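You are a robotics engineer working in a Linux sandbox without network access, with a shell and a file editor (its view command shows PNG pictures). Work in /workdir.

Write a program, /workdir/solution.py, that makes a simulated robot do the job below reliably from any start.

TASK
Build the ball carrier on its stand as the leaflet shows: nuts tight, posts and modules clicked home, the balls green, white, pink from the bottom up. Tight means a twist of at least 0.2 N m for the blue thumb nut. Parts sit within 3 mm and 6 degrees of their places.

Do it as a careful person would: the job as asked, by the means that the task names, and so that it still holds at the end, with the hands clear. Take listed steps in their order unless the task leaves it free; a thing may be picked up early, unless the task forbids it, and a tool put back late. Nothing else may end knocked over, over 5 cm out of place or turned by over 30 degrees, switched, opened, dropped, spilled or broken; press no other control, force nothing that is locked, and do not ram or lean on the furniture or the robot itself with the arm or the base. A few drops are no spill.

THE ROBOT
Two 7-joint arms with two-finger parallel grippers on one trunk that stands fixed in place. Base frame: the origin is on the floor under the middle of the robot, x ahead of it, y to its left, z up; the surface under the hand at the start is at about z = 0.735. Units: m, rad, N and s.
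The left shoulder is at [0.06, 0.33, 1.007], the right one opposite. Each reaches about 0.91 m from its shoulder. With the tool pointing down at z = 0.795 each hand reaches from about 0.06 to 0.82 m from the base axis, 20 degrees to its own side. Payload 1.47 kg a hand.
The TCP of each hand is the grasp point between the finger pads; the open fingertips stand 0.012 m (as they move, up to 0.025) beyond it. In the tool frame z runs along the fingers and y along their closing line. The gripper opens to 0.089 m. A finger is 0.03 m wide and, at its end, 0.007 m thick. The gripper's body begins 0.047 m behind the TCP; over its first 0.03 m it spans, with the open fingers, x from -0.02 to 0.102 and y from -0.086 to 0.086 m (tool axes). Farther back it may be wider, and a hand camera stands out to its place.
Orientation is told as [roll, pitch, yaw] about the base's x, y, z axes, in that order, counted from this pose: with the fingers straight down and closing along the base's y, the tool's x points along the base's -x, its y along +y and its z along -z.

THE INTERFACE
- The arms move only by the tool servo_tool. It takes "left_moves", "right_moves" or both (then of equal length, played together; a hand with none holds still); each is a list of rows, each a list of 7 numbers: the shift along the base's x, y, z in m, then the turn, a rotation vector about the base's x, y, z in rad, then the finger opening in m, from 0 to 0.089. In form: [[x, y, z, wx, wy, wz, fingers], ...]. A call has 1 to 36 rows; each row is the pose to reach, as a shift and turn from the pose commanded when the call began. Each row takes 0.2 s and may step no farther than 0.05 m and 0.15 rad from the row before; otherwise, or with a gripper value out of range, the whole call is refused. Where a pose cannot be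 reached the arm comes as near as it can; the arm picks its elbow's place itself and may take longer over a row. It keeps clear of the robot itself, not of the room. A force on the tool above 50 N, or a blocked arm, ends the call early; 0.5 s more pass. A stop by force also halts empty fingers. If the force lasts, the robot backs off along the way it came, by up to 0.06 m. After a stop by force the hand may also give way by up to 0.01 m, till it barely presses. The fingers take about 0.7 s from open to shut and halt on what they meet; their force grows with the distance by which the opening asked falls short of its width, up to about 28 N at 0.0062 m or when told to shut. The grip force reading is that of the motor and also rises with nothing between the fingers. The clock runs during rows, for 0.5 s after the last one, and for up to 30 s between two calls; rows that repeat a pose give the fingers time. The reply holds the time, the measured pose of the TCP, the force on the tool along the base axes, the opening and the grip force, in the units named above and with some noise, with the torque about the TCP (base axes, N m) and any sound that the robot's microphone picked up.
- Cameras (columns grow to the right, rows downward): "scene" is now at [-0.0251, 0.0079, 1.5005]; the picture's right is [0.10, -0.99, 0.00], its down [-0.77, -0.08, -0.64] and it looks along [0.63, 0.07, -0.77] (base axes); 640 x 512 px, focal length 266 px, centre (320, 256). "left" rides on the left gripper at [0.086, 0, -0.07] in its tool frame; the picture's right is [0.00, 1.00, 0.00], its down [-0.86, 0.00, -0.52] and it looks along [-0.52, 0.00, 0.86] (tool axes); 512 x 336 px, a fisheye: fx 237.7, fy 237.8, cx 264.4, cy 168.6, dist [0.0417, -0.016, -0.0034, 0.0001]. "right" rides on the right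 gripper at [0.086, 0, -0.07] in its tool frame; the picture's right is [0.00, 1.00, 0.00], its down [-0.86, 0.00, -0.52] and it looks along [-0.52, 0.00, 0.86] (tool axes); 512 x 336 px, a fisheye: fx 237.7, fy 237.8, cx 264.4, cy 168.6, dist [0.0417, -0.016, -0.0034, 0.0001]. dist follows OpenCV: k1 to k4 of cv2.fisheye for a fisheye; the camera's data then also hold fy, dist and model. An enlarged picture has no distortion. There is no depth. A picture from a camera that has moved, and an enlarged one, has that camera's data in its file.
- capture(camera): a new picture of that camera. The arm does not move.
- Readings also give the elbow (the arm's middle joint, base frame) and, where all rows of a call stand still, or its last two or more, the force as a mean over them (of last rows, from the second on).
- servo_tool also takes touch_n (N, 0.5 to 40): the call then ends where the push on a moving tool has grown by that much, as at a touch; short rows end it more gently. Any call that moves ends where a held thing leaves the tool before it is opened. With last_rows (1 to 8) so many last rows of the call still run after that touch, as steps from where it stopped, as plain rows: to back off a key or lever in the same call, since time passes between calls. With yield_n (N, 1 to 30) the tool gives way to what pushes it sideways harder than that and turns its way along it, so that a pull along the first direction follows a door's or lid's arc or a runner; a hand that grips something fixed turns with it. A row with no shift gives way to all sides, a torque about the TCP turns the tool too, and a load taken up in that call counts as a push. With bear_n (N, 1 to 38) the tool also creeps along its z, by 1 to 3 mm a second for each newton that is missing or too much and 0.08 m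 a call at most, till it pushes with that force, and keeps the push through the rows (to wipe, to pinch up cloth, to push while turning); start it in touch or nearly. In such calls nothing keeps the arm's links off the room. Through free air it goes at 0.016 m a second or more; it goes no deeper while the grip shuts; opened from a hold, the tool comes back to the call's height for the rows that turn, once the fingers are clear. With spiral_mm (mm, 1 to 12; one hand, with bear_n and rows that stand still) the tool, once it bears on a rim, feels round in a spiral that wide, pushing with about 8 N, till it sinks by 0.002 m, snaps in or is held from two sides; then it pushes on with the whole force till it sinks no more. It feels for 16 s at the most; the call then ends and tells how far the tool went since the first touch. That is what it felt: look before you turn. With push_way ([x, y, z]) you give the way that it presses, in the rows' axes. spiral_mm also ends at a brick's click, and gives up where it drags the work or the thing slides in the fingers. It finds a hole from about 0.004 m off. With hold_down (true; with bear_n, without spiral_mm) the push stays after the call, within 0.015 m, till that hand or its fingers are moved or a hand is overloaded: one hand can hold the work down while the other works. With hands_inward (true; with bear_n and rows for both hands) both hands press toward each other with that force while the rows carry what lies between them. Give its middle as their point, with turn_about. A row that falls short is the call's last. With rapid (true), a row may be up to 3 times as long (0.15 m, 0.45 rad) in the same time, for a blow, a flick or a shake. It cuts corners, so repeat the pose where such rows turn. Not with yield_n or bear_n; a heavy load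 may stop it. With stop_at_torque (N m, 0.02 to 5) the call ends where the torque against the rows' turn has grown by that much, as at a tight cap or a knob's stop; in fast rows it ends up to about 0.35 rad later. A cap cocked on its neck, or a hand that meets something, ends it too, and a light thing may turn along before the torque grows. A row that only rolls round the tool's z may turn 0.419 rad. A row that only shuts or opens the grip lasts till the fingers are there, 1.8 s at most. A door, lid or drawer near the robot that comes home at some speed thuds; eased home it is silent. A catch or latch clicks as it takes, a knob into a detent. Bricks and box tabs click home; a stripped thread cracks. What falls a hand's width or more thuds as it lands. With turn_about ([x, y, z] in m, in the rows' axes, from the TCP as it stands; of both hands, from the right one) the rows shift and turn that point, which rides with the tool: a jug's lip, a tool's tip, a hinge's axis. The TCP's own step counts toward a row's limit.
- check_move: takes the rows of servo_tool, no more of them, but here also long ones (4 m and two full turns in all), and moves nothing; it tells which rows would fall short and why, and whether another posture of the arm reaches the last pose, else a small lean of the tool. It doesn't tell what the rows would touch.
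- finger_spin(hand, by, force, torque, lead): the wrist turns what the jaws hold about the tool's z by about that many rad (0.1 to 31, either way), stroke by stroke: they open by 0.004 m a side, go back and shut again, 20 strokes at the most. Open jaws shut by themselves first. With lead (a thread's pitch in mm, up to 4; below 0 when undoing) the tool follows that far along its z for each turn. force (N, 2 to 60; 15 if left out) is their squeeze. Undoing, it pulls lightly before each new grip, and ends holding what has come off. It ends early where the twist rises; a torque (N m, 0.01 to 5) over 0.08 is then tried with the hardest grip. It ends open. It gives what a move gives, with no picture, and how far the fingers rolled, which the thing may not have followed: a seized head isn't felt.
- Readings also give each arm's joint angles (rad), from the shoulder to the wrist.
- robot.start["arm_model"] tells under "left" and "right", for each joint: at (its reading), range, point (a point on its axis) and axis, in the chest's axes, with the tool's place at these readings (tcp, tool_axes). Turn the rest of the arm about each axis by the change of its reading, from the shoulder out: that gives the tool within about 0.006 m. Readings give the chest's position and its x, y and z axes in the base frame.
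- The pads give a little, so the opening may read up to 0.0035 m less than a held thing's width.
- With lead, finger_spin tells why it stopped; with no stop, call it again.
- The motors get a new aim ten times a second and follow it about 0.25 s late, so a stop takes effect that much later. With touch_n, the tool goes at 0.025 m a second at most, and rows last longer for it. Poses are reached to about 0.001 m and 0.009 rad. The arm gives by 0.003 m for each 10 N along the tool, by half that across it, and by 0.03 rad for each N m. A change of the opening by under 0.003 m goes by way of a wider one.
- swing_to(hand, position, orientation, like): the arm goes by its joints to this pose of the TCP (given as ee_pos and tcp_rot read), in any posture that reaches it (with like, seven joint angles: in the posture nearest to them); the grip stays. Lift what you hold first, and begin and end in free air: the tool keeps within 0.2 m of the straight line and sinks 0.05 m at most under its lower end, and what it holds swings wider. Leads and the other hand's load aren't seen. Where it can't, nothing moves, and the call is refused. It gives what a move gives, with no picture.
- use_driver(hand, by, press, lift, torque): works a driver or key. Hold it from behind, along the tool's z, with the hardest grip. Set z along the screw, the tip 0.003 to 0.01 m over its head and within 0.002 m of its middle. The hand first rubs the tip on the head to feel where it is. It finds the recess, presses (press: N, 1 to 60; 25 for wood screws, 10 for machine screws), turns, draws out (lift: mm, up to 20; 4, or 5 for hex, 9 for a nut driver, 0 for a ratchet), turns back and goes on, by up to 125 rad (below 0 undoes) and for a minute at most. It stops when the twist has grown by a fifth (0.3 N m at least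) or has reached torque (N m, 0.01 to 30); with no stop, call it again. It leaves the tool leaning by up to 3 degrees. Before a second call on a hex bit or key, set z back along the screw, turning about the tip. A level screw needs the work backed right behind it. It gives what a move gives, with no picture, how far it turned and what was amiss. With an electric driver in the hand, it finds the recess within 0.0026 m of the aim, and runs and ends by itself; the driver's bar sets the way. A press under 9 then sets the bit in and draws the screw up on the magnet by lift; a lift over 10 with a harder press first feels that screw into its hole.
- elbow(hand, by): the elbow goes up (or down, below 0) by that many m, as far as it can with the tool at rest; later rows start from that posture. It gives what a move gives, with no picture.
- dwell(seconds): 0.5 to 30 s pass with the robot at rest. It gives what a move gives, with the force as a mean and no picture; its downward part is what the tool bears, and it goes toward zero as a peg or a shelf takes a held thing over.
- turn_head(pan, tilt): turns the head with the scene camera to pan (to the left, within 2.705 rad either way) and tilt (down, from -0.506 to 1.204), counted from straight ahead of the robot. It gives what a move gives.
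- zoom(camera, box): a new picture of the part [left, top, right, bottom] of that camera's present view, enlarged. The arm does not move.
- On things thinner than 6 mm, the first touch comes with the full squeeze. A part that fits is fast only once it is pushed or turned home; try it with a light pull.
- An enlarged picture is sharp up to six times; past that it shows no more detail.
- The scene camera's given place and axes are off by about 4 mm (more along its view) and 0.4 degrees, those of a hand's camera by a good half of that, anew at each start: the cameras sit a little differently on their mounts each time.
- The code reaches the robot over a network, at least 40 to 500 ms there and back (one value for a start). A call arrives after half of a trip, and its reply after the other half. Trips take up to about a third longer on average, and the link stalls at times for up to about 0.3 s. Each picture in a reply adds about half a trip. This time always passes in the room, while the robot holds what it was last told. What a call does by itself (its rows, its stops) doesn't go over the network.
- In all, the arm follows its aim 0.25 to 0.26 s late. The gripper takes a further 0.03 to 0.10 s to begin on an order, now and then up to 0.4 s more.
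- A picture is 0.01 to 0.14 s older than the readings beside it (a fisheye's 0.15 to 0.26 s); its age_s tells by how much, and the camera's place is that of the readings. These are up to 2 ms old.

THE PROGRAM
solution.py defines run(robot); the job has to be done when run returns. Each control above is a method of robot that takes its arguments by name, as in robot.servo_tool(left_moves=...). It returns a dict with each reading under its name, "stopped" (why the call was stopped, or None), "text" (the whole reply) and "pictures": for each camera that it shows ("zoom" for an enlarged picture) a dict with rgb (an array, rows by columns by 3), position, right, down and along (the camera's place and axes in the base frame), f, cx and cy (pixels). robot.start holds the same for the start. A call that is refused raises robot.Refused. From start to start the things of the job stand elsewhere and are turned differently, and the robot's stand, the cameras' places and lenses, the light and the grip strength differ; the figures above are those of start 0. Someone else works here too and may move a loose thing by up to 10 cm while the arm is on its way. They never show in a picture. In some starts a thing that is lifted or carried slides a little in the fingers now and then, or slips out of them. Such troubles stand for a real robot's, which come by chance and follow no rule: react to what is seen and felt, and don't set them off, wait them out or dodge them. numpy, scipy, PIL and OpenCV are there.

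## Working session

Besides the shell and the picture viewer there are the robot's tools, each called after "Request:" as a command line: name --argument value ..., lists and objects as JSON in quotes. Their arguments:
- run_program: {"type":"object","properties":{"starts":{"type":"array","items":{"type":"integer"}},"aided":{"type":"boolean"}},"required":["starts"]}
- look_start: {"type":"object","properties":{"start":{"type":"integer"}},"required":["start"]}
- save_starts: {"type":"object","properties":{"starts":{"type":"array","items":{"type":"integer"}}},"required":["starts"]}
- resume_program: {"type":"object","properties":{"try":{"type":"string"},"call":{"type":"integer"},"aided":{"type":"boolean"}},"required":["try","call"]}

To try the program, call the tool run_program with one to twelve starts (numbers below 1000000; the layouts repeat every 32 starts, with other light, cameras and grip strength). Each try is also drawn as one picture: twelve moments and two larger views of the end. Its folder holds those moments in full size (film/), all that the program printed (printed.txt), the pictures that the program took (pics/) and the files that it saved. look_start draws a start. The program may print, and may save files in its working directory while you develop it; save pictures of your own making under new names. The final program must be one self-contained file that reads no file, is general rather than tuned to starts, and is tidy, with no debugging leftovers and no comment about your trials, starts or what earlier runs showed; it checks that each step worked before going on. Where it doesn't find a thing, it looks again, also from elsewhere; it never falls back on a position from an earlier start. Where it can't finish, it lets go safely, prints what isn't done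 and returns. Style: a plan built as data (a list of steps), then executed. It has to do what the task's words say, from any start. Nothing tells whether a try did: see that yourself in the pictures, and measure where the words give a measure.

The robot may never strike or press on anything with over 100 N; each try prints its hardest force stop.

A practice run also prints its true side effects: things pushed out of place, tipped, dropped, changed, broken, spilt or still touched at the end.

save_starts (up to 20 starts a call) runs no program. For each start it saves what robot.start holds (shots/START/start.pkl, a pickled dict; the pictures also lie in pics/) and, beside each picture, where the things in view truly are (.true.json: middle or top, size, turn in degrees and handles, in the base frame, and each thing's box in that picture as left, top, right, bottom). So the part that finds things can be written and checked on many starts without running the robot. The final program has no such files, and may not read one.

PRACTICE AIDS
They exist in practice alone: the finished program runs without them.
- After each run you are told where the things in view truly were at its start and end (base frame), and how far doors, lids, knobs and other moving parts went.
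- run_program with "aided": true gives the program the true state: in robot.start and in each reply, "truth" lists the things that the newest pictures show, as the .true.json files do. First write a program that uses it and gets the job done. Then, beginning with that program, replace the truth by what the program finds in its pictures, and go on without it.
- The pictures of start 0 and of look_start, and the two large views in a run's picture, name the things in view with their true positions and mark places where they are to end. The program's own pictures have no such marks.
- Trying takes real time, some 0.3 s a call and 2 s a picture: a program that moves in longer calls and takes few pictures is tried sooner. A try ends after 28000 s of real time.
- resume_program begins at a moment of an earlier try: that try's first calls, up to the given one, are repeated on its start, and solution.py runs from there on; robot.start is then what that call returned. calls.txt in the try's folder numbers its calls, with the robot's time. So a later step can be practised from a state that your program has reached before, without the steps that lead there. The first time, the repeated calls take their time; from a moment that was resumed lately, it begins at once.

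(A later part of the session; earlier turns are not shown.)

```bash
cd /workdir && wc -l src/*.py dev/*.py && cat dev/r1.py dev/mk.py dev/devlog.py dev/devrun.py
```

```text
   244 src/10_geometry.py
   167 src/20_parts.py
   252 src/30_vision.py
   149 src/35_search.py
   232 src/40_arm.py
   343 src/50_world.py
    56 src/60_plan.py
   321 src/70_eyes.py
   304 src/80_handling.py
   152 src/85_choosing.py
    74 src/90_build.py
    39 dev/common.py
    16 dev/d1.py
    18 dev/d2.py
    29 dev/devlog.py
    20 dev/devrun.py
    13 dev/dl.py
    12 dev/drops.py
    28 dev/e1.py
     9 dev/ed.py
    21 dev/geo.py
     8 dev/mk.py
    33 dev/models.py
     9 dev/mont.py
    14 dev/nutstat.py
    30 dev/orth.py
    16 dev/pic.py
    26 dev/probestat.py
    19 dev/r1.py
    55 dev/r2.py
    19 dev/r_data.py
    13 dev/r_exp.py
     6 dev/r_survey.py
    21 dev/revstat.py
    28 dev/rv.py
    14 dev/t1.py
    29 dev/t10.py
    15 dev/t11.py
     6 dev/t12.py
    30 dev/t2.py
    11 dev/t3.py
    10 dev/t4.py
    22 dev/t5.py
    24 dev/t6.py
    25 dev/t7.py
    42 dev/t8.py
    13 dev/t9.py
    17 dev/top.py
    12 dev/verstat.py
    50 dev/xlib.py
    39 dev/xlib2.py
  3155 total
def run(robot):
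    b=Builder(robot); i=-1
    try:
        b.persist(b.lookout.survey)
        for i in range(LAST):
            log('=== STEP',i,PLAN[i].part,'real',round(time.time()-_L['t0']))
            pickle.dump([(t.name,t.frame,t.state) for t in b.world.things],open('world%02d.pkl'%i,'wb'))
            try: b.persist(b.advance,PLAN[i])
            except Trouble as e:
                if i not in (1,2,4,5,6,7,9): raise
                print('skipped',i,e); b.handler.recover()
                b.world.things[:]=[t for t in b.world.things if t.state!='lost']
        for a in b.mover.arms: b.mover.park(a)
        b.lookout.overview()
        print('all done')
    except Trouble as e: print('stopped at',i,e)
    except Exception:
        import traceback; print('CRASH at',i,traceback.format_exc()[-900:])
    print('calls',_L['n'],'real',round(time.time()-_L['t0']),'sounds',''.join(s[0] for s in b.link.sounds))
# usage: mk.py runfile LAST [run step]  -> solution.py (with embedded state)
import sys,glob,zlib,base64,pickle,py_compile
rf,last=sys.argv[1],int(sys.argv[2])
s='\n\n'.join(open(f).read() for f in sorted(glob.glob('/workdir/src/*.py'))+['/workdir/dev/devlog.py','/workdir/dev/devrun.py',rf])+f'\nLAST={last}\n'
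if len(sys.argv)>3:
    d=open(f'/workdir/runs/{sys.argv[3]}/state{int(sys.argv[4]):02d}.pkl','rb').read()
    s+='STATE=%r\n'%base64.b64encode(zlib.compress(d)); print('resume call',pickle.loads(d)['n'])
open('/workdir/solution.py','w').write(s); py_compile.compile('/workdir/solution.py',doraise=True)
import pickle, time, base64, zlib
def _fmt(v):
    if isinstance(v,np.ndarray) and v.shape==(4,4):
        rv=np.degrees(turn_between(pose(yaw=yaw_of(v)),v))
        return '[%.1f %.1f %.1f y%.1f%s]'%(*(v[:3,3]-[0,0,TABLE_Z])*1e3,np.degrees(yaw_of(v)),' t%.1f,%.1f'%tuple(rv[:2]) if length(rv)>0.05 else '')
    if isinstance(v,np.ndarray): return '('+' '.join('%.2f'%x for x in v.ravel())+')'
    if isinstance(v,float): return '%.2f'%v
    return str(v)
_L={'n':0,'t':0,'f':None,'t0':time.time()}
def log(*a):
    if _L['f'] is None: _L['f']=open('log.txt','w')
    _L['f'].write('%d t%.0f '%(_L['n'],_L['t'])+' '.join(map(_fmt,a))+'\n'); _L['f'].flush()
_call=Link.call
def _logged(self,control,**k):
    _L['n']+=1
    r=_call(self,control,**k)
    _L['t']=r.get('clock',_L['t'])
    keep=[l for l in r['text'].split('\n') if l.strip() and not l.startswith(('left_','right_','chest','head','clock','left joints','right joints'))]
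    if keep and control not in ('zoom','capture'): log('   >',control,' / '.join(keep).replace('the force on the tool changed by as much as was asked','TOUCH').split('; the commanded pose')[0][:300], *[l for l in keep if 'ound' in l or 'hear' in l])
    if control not in ('zoom','capture'):
        if 'g' not in _L: _L['g']=open('arms.txt','w')
        _L['g'].write('%d %s %s\n'%(_L['n'],control,' '.join('%s %s %s q %s e %s w %s'%(h[0],r[h+'_ee_pos'],r[h+'_tcp_rot'],r[h+'_joint angles'],r[h+'_elbow'],r[h+'_gripper_width']) for h in ('left','right') if h+'_moves' in k or k.get('hand')==h))); _L['g'].flush()
    if 'truth' in r: _L['truth']=r['truth']
    return r
Link.call=_logged
def keep(views,name,point,world):
    _L['k']=_L.get('k',0)+1
    pickle.dump(dict(name=name,point=point,world=[(t.name,t.frame,t.state) for t in world.things],views=[dict(picture=v.picture,mount=inverse(v.given)@v.frame,bench=v.bench,tool=v.jaws[0][1]) for v in views]),open('exam%03d.pkl'%_L['k'],'wb'))
    return 'exam%03d'%_L['k']
STATE=None
def _save(b,i):
    import copy
    st=dict(i=i,n=_L['n'],things=b.world.things and [(t.name,t.frame,t.state) for t in b.world.things],mount=b.lookout.mount,
            lens={k:(v if k!='rgb' else v.shape) for k,v in b.lookout.lens.items()},
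            arms=[dict(mount=a.mount,bench=a.bench,parked=a.parked,opening=a.opening,aim=a.aim,lens={k:(v if k!='rgb' else v.shape) for k,v in a.lens.items()}) for a in b.mover.arms])
    pickle.dump(st,open('state%02d.pkl'%i,'wb')); log('STATE',i,'call',_L['n'])
def _lens(d): return dict(d,rgb=np.full(d['rgb'],100,np.uint8))
def _restore(robot,st):
    robot.start.setdefault('pictures',{})
    for side,a in zip(('left','right'),st['arms']): robot.start['pictures'][side]=_lens(a['lens'])
    if 'left_ee_pos' not in robot.start: robot.start.update(robot.dwell(seconds=0.5)|{'pictures':robot.start['pictures']}); _L['n']+=1
    b=Builder(robot); _L['n']+=st['n']
    b.world.things+=[Thing(*t) for t in st['things']]; b.lookout.mount=st['mount']; b.lookout.lens=_lens(st['lens'])
    for arm,a in zip(b.mover.arms,st['arms']): arm.mount,arm.bench,arm.parked,arm.opening,arm.aim=a['mount'],a['bench'],a['parked'],a['opening'],a['aim']
    return b
def _start(robot):
    if STATE:
        st=pickle.loads(zlib.decompress(base64.b64decode(STATE))); return _restore(robot,st),st['i']
    b=Builder(robot); b.lookout.survey(); return b,0
```

```bash
cd /workdir && cat src/10_geometry.py src/20_parts.py
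```

```text
import re
from dataclasses import dataclass, replace
from functools import cached_property, lru_cache
from heapq import heappop, heappush
from itertools import islice, product

import cv2
import numpy as np
from scipy.spatial import cKDTree
from scipy.spatial.transform import Rotation

MM = 0.001
TABLE_Z = 0.735
UP = np.array([0.0, 0.0, 1.0])


# ---------------------------------------------------------------- geometry

def pose(position=(0, 0, 0), yaw=0.0, rotation=None):
    """A 4x4 pose from a position and either a yaw or a rotation matrix."""
    result = np.eye(4)
    result[:3, :3] = turn(UP * yaw) if rotation is None else rotation
    result[:3, 3] = position
    return result


def turn(rotation_vector):
    return Rotation.from_rotvec(rotation_vector).as_matrix()


def turn_between(start, end):
    """The rotation vector (base axes) that takes one pose's axes to another's."""
    return Rotation.from_matrix(end[:3, :3] @ start[:3, :3].T).as_rotvec()


def moved(start, shift=(0, 0, 0), rotation_vector=(0, 0, 0)):
    """A pose shifted, and turned about its own origin, in base axes."""
    return pose(start[:3, 3] + shift, rotation=turn(rotation_vector) @ start[:3, :3])


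def turned(start, pivot, rotation_vector):
    """A pose turned, in base axes, about a point given in its own frame."""
    arm = start[:3, :3] @ pivot
    return moved(start, arm - turn(rotation_vector) @ arm, rotation_vector)


def apply(frame, points):
    return np.asarray(points) @ frame[:3, :3].T + frame[:3, 3]


def inverse(frame):
    return pose(-frame[:3, :3].T @ frame[:3, 3], rotation=frame[:3, :3].T)


def squared(frame):
    """A pose freed of rounding errors."""
    return pose(frame[:3, 3], rotation=Rotation.from_matrix(frame[:3, :3]).as_matrix())


def yaw_of(frame):
    return np.arctan2(frame[1, 0], frame[0, 0])


def tilt_of(frame):
    return np.arccos(np.clip(frame[2, 2], -1, 1))


def length(vectors):
    return np.linalg.norm(vectors, axis=-1)


def unit(vectors):
    return vectors / np.maximum(length(vectors), 1e-12)[..., None]


def dot(a, b):
    return np.sum(a * b, axis=-1)


def near(points, point, radius):
    """The points that lie within a radius of the vertical through another."""
    return points[length(points[:, :2] - point[:2]) < radius]


def wrap(angle, period=2 * np.pi):
    return (angle + period / 2) % period - period / 2


# ------------------------------------------------------------------ shapes

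AXES = {"z": np.eye(3), "-z": turn([np.pi, 0, 0]), "y": turn([-np.pi / 2, 0, 0]), "x": turn([0, np.pi / 2, 0])}


@dataclass
class Solid:
    """A block with rounded corners and rims. Rods, rings and balls are special cases.

    One without thickness is a mark: a patch of colour on a face. One without a
    colour hides things and is in the way, but its outline is not looked for.
    """
    colour: str
    frame: np.ndarray
    half: np.ndarray
    corner: float = 0.0
    rim: float = 0.0
    bore: float = 0.0


def block(colour, centre, size, corner=0.0, rim=0.0, degrees=(0, 0, 0)):
    """A block, turned by a rotation vector in degrees; all other measures are in mm."""
    return Solid(colour, pose(np.multiply(centre, MM), rotation=turn(np.radians(degrees))),
                 np.multiply(size, MM / 2), corner * MM, rim * MM)


def rod(colour, centre, diameter, height, axis="z", rim=0.0, bore=0.0):
    """A cylinder or ring; all measures are in mm."""
    return Solid(colour, pose(np.multiply(centre, MM), rotation=AXES[axis]),
                 np.multiply([diameter, diameter, height], MM / 2),
                 diameter * MM / 2, rim * MM, bore * MM / 2)


def contour(half_x, half_y, corner, pitch):
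    """Points and outward normals round a rounded rectangle."""
    points, normals = [], []
    inner = np.array([half_x - corner, half_y - corner, 0.0])
    for quarter in range(4):
        out, ahead = turn(UP * quarter * np.pi / 2).T[:2]
        side = abs(inner @ ahead)
        for t in spread(2 * side, pitch):
            points.append(out * (abs(inner @ out) + corner) + ahead * side * t)
            normals.append(out)
        for t in spread(corner * np.pi / 2, pitch, 3 * (corner > 2 * MM)):
            normal = turn(UP * (t + 1) * np.pi / 4) @ out
            points.append(inner * np.sign(np.round(out + ahead)) + normal * corner)
            normals.append(normal)
    return np.reshape(points, (-1, 3)), np.reshape(normals, (-1, 3))


def spread(span, pitch, least=0):
    """Evenly spaced values in (-1, 1), one for each pitch of the span."""
    count = max(least, int(span / pitch + 0.47))
    return (2 * np.arange(count) + 1) / max(count, 1) - 1


def solid_edges(solid, pitch):
    """Samples on a solid's edges: core point, tangent, both faces' normals, rounding."""
    a, b, h = solid.half
    rims = [(*contour(a, b, solid.corner, pitch), solid.rim)]
    if solid.bore:
        points, normals = contour(solid.bore, solid.bore, solid.bore, pitch)
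        rims.append((points, -normals, 0.0))
    edges = []
    for points, normals, rounding in rims:
        for side in (1, -1) if h else (1,):
            for point, normal in zip(points, normals):
                core = point - rounding * normal + UP * side * (h - rounding)
                edges.append((core, np.cross(UP, normal), UP * side, normal, rounding))
    for sx, sy in ((1, 1), (1, -1), (-1, 1), (-1, -1)):
        for t in spread(2 * (h - solid.rim), pitch):
            core = [sx * (a - solid.corner), sy * (b - solid.corner), t * (h - solid.rim)]
            edges.append((core, UP, [sx, 0, 0], [0, sy, 0], solid.corner))
    axes = solid.frame[:3, :3]
    return [(apply(solid.frame, core), axes @ tangent, axes @ first, axes @ second,
             rounding, solid.colour, h == 0) for core, tangent, first, second, rounding in edges]


def solid_skin(solid, pitch):
    """Points all over a solid's outside."""
    lines = [np.linspace(-half, half, int(2 * half / pitch) + 2) for half in solid.half]
    points = np.stack(np.meshgrid(*lines), -1).reshape(-1, 3)
    points = points[np.any(np.abs(points) >= solid.half, 1)]
    for rounding, axes in ((solid.corner, [1, 1, 0]), (solid.rim, [1, 1, 1])):
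        core = np.where(axes, np.clip(points, rounding - solid.half, solid.half - rounding), points)
        points = core + unit(points - core) * np.minimum(length(points - core), rounding)[:, None]
    return apply(solid.frame, points[length(points[:, :2]) >= solid.bore])


class Shape:
    """A rigid thing made of solids: gives distances to it, and samples of its edges and skin."""

    def __init__(self, solids, pitch=2.5):
        self.pitch = pitch * MM
        self.solids = [s for s in solids if s.half[2] > 0]
        self.frames = np.array([inverse(s.frame) for s in self.solids])
        self.halves = np.array([s.half for s in self.solids])
        self.corners, self.rims, self.bores = np.array(
            [(s.corner, s.rim, s.bore) for s in self.solids]).T
        self.solid_colours = np.array([s.colour for s in self.solids])
        boxes = np.array([apply(s.frame, list(product((-1, 1), repeat=3)) * s.half) for s in self.solids])
        self.lows, self.highs, self.hull = boxes.min(1), boxes.max(1), boxes.reshape(-1, 3)
        self.low, self.high = self.hull.min(0), self.hull.max(0)
        self.middle = (self.low + self.high) / 2
        self.radius = length(self.hull - self.middle).max()
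        edges = [e for s in solids if s.colour for e in solid_edges(s, self.pitch)]
        self.edges = [np.array(column) for column in zip(*edges)]

    @cached_property
    def skin(self):
        return np.vstack([solid_skin(solid, max(self.pitch, 4 * MM)) for solid in self.solids])

    def distances(self, points):
        """Signed distance from each point (shape frame) to each solid."""
        local = np.tensordot(points, self.frames[:, :3, :3], (-1, -1)) + self.frames[:, :3, 3]
        x = np.abs(local[..., 0]) - self.halves[:, 0] + self.corners
        y = np.abs(local[..., 1]) - self.halves[:, 1] + self.corners
        flat = quadrant_distance(x, y) - self.corners
        if self.bores.any():
            inside = self.bores - np.hypot(local[..., 0], local[..., 1])
            flat = np.where(self.bores > 0, np.maximum(flat, inside), flat)
        z = np.abs(local[..., 2]) - self.halves[:, 2]
        return quadrant_distance(flat + self.rims, z + self.rims) - self.rims

    def gap(self, frame, points, enough):
        """The distance to the nearest of the points, told only up to what is enough."""
        local = apply(inverse(frame), points)
        near = local[within(local, self.low - enough, self.high + enough)]
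        near = near[within(near[:, None], self.lows - enough, self.highs + enough).any(1)]
        return self.distances(near).min(initial=enough)

    def struck(self, frame, starts, directions):
        """For each ray the index of the solid that it meets first, or -1."""
        starts = apply(inverse(frame), starts)
        directions = directions @ frame[:3, :3]
        nearest = dot(self.middle - starts, directions)
        miss = length(starts + nearest[:, None] * directions - self.middle)
        along = np.maximum(nearest - self.radius, 0.0)
        result = np.full(len(starts), -1)
        live = np.flatnonzero((miss < self.radius) & (nearest > -self.radius))
        while len(live):
            gaps = self.distances(starts[live] + along[live, None] * directions[live])
            gap = gaps.min(1)
            result[live[gap < 0]] = gaps.argmin(1)[gap < 0]
            along[live] += np.maximum(gap, 2 * MM)
            live = live[(gap >= 0) & (along[live] < nearest[live] + self.radius)]
        return result


def within(points, low, high):
    inside = (points > low) & (points < high)
    return inside[..., 0] & inside[..., 1] & inside[..., 2]


def quadrant_distance(x, y):
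    return np.hypot(np.maximum(x, 0), np.maximum(y, 0)) + np.minimum(np.maximum(x, y), 0)
# ------------------------------------------------------------------- parts
# Measures are in mm. Each frame has its origin under the part's middle; on the
# carrier, x runs from the bumper to the tail.

BOTH = (-1, 1)
SQUARE = [(a * 26, b * 26) for a in BOTH for b in BOTH]      # the rack's posts
RACK_X = -20
STUDS_X = (-70, 70)
AXLES_X = (-110, 110)
HOLDER_X = (-69, -23, 23, 69)
BALLS = ("green ball", "white ball", "pink ball")


def ring_frame(colour, hole):
    return Shape([rod(colour, (0, 0, 5), 64.4, 10, bore=55)]
                 + [rod(colour, (x, y, 5), 18.5, 10, bore=hole) for x, y in SQUARE])


def ball(colour):
    return Shape([rod(colour, (0, 0, 26), 52, 52, rim=26)])


def module_marks(x, y, sockets):
    """The seam above a module's base plate, and the two sockets under it."""
    return ([block("shade", (side * x / 2, 0, 7.6), (0.8, y - 6, 0), degrees=(0, side * 90, 0)) for side in BOTH]
            + [block("shade", (0, side * y / 2, 7.6), (x - 6, 0.8, 0), degrees=(-side * 90, 0, 0)) for side in BOTH]
            + [rod("shade", (0, side * sockets, 0), 6.4, 0, "-z") for side in BOTH])


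def post(x=0, z=0):
    return [rod("", (x, 0, z - 4.5), 8, 10), rod("cream", (x, 0, z + 35), 15.6, 70),
            rod("cream", (x, 0, z + 111), 12.1, 82), rod("cream", (x, 0, z + 163.5), 7.4, 23, rim=1.5)]


SHAPES = {
    "chassis": Shape(
        [block("purple", (-136, 0, 11), (12, 54, 17), 2, 2), block("dark", (0, 0, 2), (164, 38, 4)),
         rod("not dark", (30.5, 0, 4), 13, 0)]
        + [block("dark", (0, side * 23, 12), (260, 8, 24)) for side in BOTH]
        + [rod("dark", (x, 0, 11), 14, 22) for x in STUDS_X]
        + [rod("not dark", (x, 0, 33.8), 7.8, 23.6, rim=0.8) for x in STUDS_X], 3.5),
    "wheelset": Shape(
        [rod("cream", (0, 0, 27.5), 14, 34, "y"), rod("", (0, 0, 27.5), 6, 116, "y")]
        + [rod("dark", (0, side * 48, 27.5), diameter, width, "y")
           for side in BOTH for diameter, width in ((55.6, 12), (51, 18.4))], 3),
    "deck": Shape(
        [block("grey", (0, 0, 5), (260, 54, 10), 4), block("grey", (RACK_X, 0, 5), (70, 70, 10), 4)]
        + [rod("dark", (x, side * 20, 10), 5.5, 0)
           for x in (-100, -90, -80, -70, -60, 60, 70, 80, 90) for side in BOTH]
        + [rod("dark", (RACK_X + x, y, 10), 9, 0) for x, y in SQUARE]
        + [rod("dark", (x, 0, 10), 9.3, 0) for x in STUDS_X]
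        + [rod("dark", (x, side * y, 12.1), 6, 8.2, rim=1.5)
           for x, y in ((-116, 8), (38, 16), (110, 12)) for side in BOTH], 3.5),
    "nut": Shape([rod("blue", (0, 0, 8.8), 26.2, 9.2, rim=0.3), rod("", (0, 0, 2.1), 15, 4.2),
                  rod("brass", (0, 0, 13.7), 12.15, 0), rod("not blue", (0, 0, 0), 8.8, 0, "-z")], 1.2),
    "headlamp": Shape([block("red", (0, 0, 18.8), (21.8, 29.7, 22.4), 2, 2), block("red", (0, 0, 3.8), (21.8, 29.7, 7.6), 1, 1),
                       rod("not red", (-14, 0, 18.9), 20.7, 6, "x"), rod("", (-18, 0, 18.9), 17.4, 2, "x")]
                      + module_marks(21.8, 29.7, 8), 1.6),
    "motor": Shape(
        [rod("white", (0, -7.3, 22.2), 23.8, 31.4, "y"), rod("brass", (0, 18.2, 22.2), 24.6, 19.6, "y"),
         rod("orange", (0, 47.3, 22.2), 23, 13.6, "y", rim=0.5), rod("", (0, 34, 22.2), 4, 14, "y"),
         rod("dark", (0, -25.3, 22.2), 20, 4.6, "y"), block("dark", (0, 0, 3.8), (23, 39, 7.6), 1, 1),
         block("", (0, 0, 10), (17, 35, 7))], 2),
    "battery": Shape([block("yellow", (0, 0, 12), (34, 52, 24), 1.5, 1.5)]
                     + [rod("yellow", (0, side * 12, 25), 6, 10, rim=2) for side in BOTH] + module_marks(34, 52, 16), 2),
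    "receiver": Shape([block("pale", (0, 0, 11), (34, 48, 22), 1.5, 1.5),
                       block("teal", (0, 0, 22), (24, 16, 0))] + module_marks(34, 48, 12), 2),
    "post": Shape(post(), 2),
    "teal frame": ring_frame("teal", 13.4),
    "purple frame": ring_frame("purple", 8.2),
    "green ball": ball("green"),
    "white ball": ball("white"),
    "pink ball": ball("pink"),
    "cross": Shape([rod("orange", (0, 0, 12), 17.7, 24, rim=2)]
                   + [rod("orange", (x, y, 3), 17.6, 6, bore=8.3) for x, y in SQUARE]
                   + [block("orange", (0, 0, 3), (65, 17.6, 6), degrees=UP * side * 45) for side in BOTH]),
    "stand": Shape([block("wood", (0, 0, 2), (151, 64.4, 4)), block("wood", (0, 0, 11), (110, 57.6, 22)),
                    rod("not wood", (-30, 0, 26.4), 6.6, 8.8, rim=1),
                    rod("not wood", (30, 0, 26.4), 13.2, 8.8, rim=1)]
                   + [rod("not wood", (a * 67, b * 20.2, 5), 7.1, 0) for a in BOTH for b in BOTH], 3),
    "post holder": Shape([block("wood", (0, 0, 7.5), (189.6, 32.3, 15))], 3),
    "ball tray": Shape([block("wood", (0, 0, 2), (230, 46, 4))]
                       + [rod("wood", (x, 0, 6), 34, 4, bore=27) for x in (-82, 0, 82)], 4),
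    "wheel tray": Shape([block("wood", (0, 0, 2), (159.7, 123.7, 4))]
                        + [block("wood", (x, side * 50, 6), (5, 22, 4))
                           for x in (-63, -25, 25, 63) for side in BOTH], 4),
    "gear": Shape([rod("purple", (0, 0, 5), 62, 10), rod("purple", (0, 0, 13), 22, 26)], 3),
    "leaflet": Shape([block("white", (76, 0, 131), (2, 420, 300), degrees=(0, 30, 0)),
                      block("", (112, 0, 60), (80, 410, 120))], 8),
}

SHAPES["full post holder"] = Shape(
    SHAPES["post holder"].solids + [solid for x in HOLDER_X for solid in post(x, 15)], 4)
LOOKS = {"post holder": "full post holder"}      # things that are best known by what they hold

# How often a thing looks the same in a full turn; 0 for one that is round.
FOLDS = {"chassis": 1, "deck": 1, "headlamp": 1, "motor": 1, "stand": 1, "leaflet": 1,
         "wheelset": 2, "battery": 2, "receiver": 2, "post holder": 2, "full post holder": 2,
         "ball tray": 2, "wheel tray": 2, "teal frame": 4, "purple frame": 4, "cross": 4}


# How a part that has fallen may lie, as turns from upright in degrees; the others stay upright.
UPRIGHT, FLIPPED, ON_SIDE, ON_END = (0, 0, 0), (180, 0, 0), (0, 90, 0), (90, 0, 0)
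RESTS = {
    "nut": (UPRIGHT, ON_SIDE, FLIPPED),
    "headlamp": (UPRIGHT, ON_SIDE, (0, -90, 0), ON_END, (-90, 0, 0), FLIPPED),
    "motor": (UPRIGHT, ON_SIDE, (0, -90, 0)),
    "battery": (UPRIGHT, ON_SIDE, ON_END, FLIPPED),
    "receiver": (UPRIGHT, ON_SIDE, ON_END, FLIPPED),
    "post": (ON_SIDE, (0, 70, 0), (0, 110, 0), (0, 40, 0)),
}


@lru_cache(maxsize=None)
def resting(name, rest):
    """The pose of a thing that lies in that way with its middle over the origin."""
    shape, axes = SHAPES[name], turn(np.radians(rest))
    return pose([*-(axes @ shape.middle)[:2], -(shape.skin @ axes[2]).min()], rotation=axes)


def straightened(name, frame):
    """The plainest of the poses at which a thing looks as it does at this one."""
    middle = SHAPES[name].middle
    if name in BALLS:
        return pose(apply(frame, middle) - middle)
    if name == "wheelset":
        return turned(frame, middle, frame[:3, 1] * np.arctan2(frame[2, 0], frame[2, 2]))
    if name not in FOLDS:
        return turned(frame, middle, frame[:3, 2] * np.arctan2(frame[2, 1], frame[2, 0]))
    return frame


def folds_of(name, frame):
    """How often a thing at that pose looks the same in a full turn about the vertical."""
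    return FOLDS.get(name, 0) if abs(frame[2, 2]) > 0.9 else 1


@dataclass(frozen=True)
class Grip:
    """Where the jaws take a part; measures are in mm in its frame, angles in degrees."""
    middle: tuple           # of the contact
    width: float
    depth: float            # of the fingertips beyond the middle
    floor: float            # no corner of a finger goes lower
    yaws: tuple             # of the tool; at 0 the jaws close along y
    rolls: tuple = (0,)     # about an axis round which the contact is the same
    play: float = 9         # how far the jaws may be off the middle, sideways


ALONG_Y, ALONG_X, ANY_WAY = (0, 180), (90, 270), tuple(range(0, 360, 15))
GRIPS = {
    "chassis": [Grip((x, 0, 14), 54, depth, 3, ALONG_Y) for depth in (10, 3) for x in (-5, -25, 15)],
    "wheelset": [Grip((0, 0, 27.5), 14, 5.5, 14, ALONG_X, (0, -15, 15, -30, 30, -45, 45))],
    "deck": [Grip((x, 0, 6.5), width, 5, 1.3, ALONG_Y) for x, width in ((-1, 70), (-22, 70), (35, 54))],
    "nut": [Grip((0, 0, 8.8), 26, 5.8, 2.5, ANY_WAY)],
    "headlamp": [Grip((0, 0, 18), 29.7, 12, 4, ALONG_Y), Grip((-4.05, 0, 18), 29.9, 10, 4, ALONG_X)],
    "motor": [Grip((0, 3, 22), 24, 10, 10, ALONG_X)]
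    + [Grip((0, y, 22), 24, 4.5, 12, ALONG_X, (0, -14, 14, -28, 28)) for y in (3, -14, 20, 38)]
    + [Grip((0, 13.25, 22.2), 81.7, 7, 5, ALONG_Y)],
    "battery": [Grip((0, 0, 14), 52, 10, 3, ALONG_Y), Grip((0, 0, 14), 34, 10, 3, ALONG_X)],
    "receiver": [Grip((0, 0, 13), 48, 9, 3, ALONG_Y), Grip((0, 0, 13), 34, 9, 3, ALONG_X)],
    "post": [Grip((0, 0, z), width, 20, 0, ANY_WAY) for z, width in ((130, 12), (95, 12), (52, 15.6))],
    "cross": [Grip((0, 0, 16), 17.7, 8, 7.5, ANY_WAY)],
    **{f"{colour} frame": [Grip((0, 0, 6.5), 64.4, 5, 1.3, ALONG_Y + ALONG_X, play=1)]
       for colour in ("teal", "purple")},
    **{name: [Grip((0, 0, 26), 52, 8, 3, ANY_WAY)] for name in BALLS},
}
```

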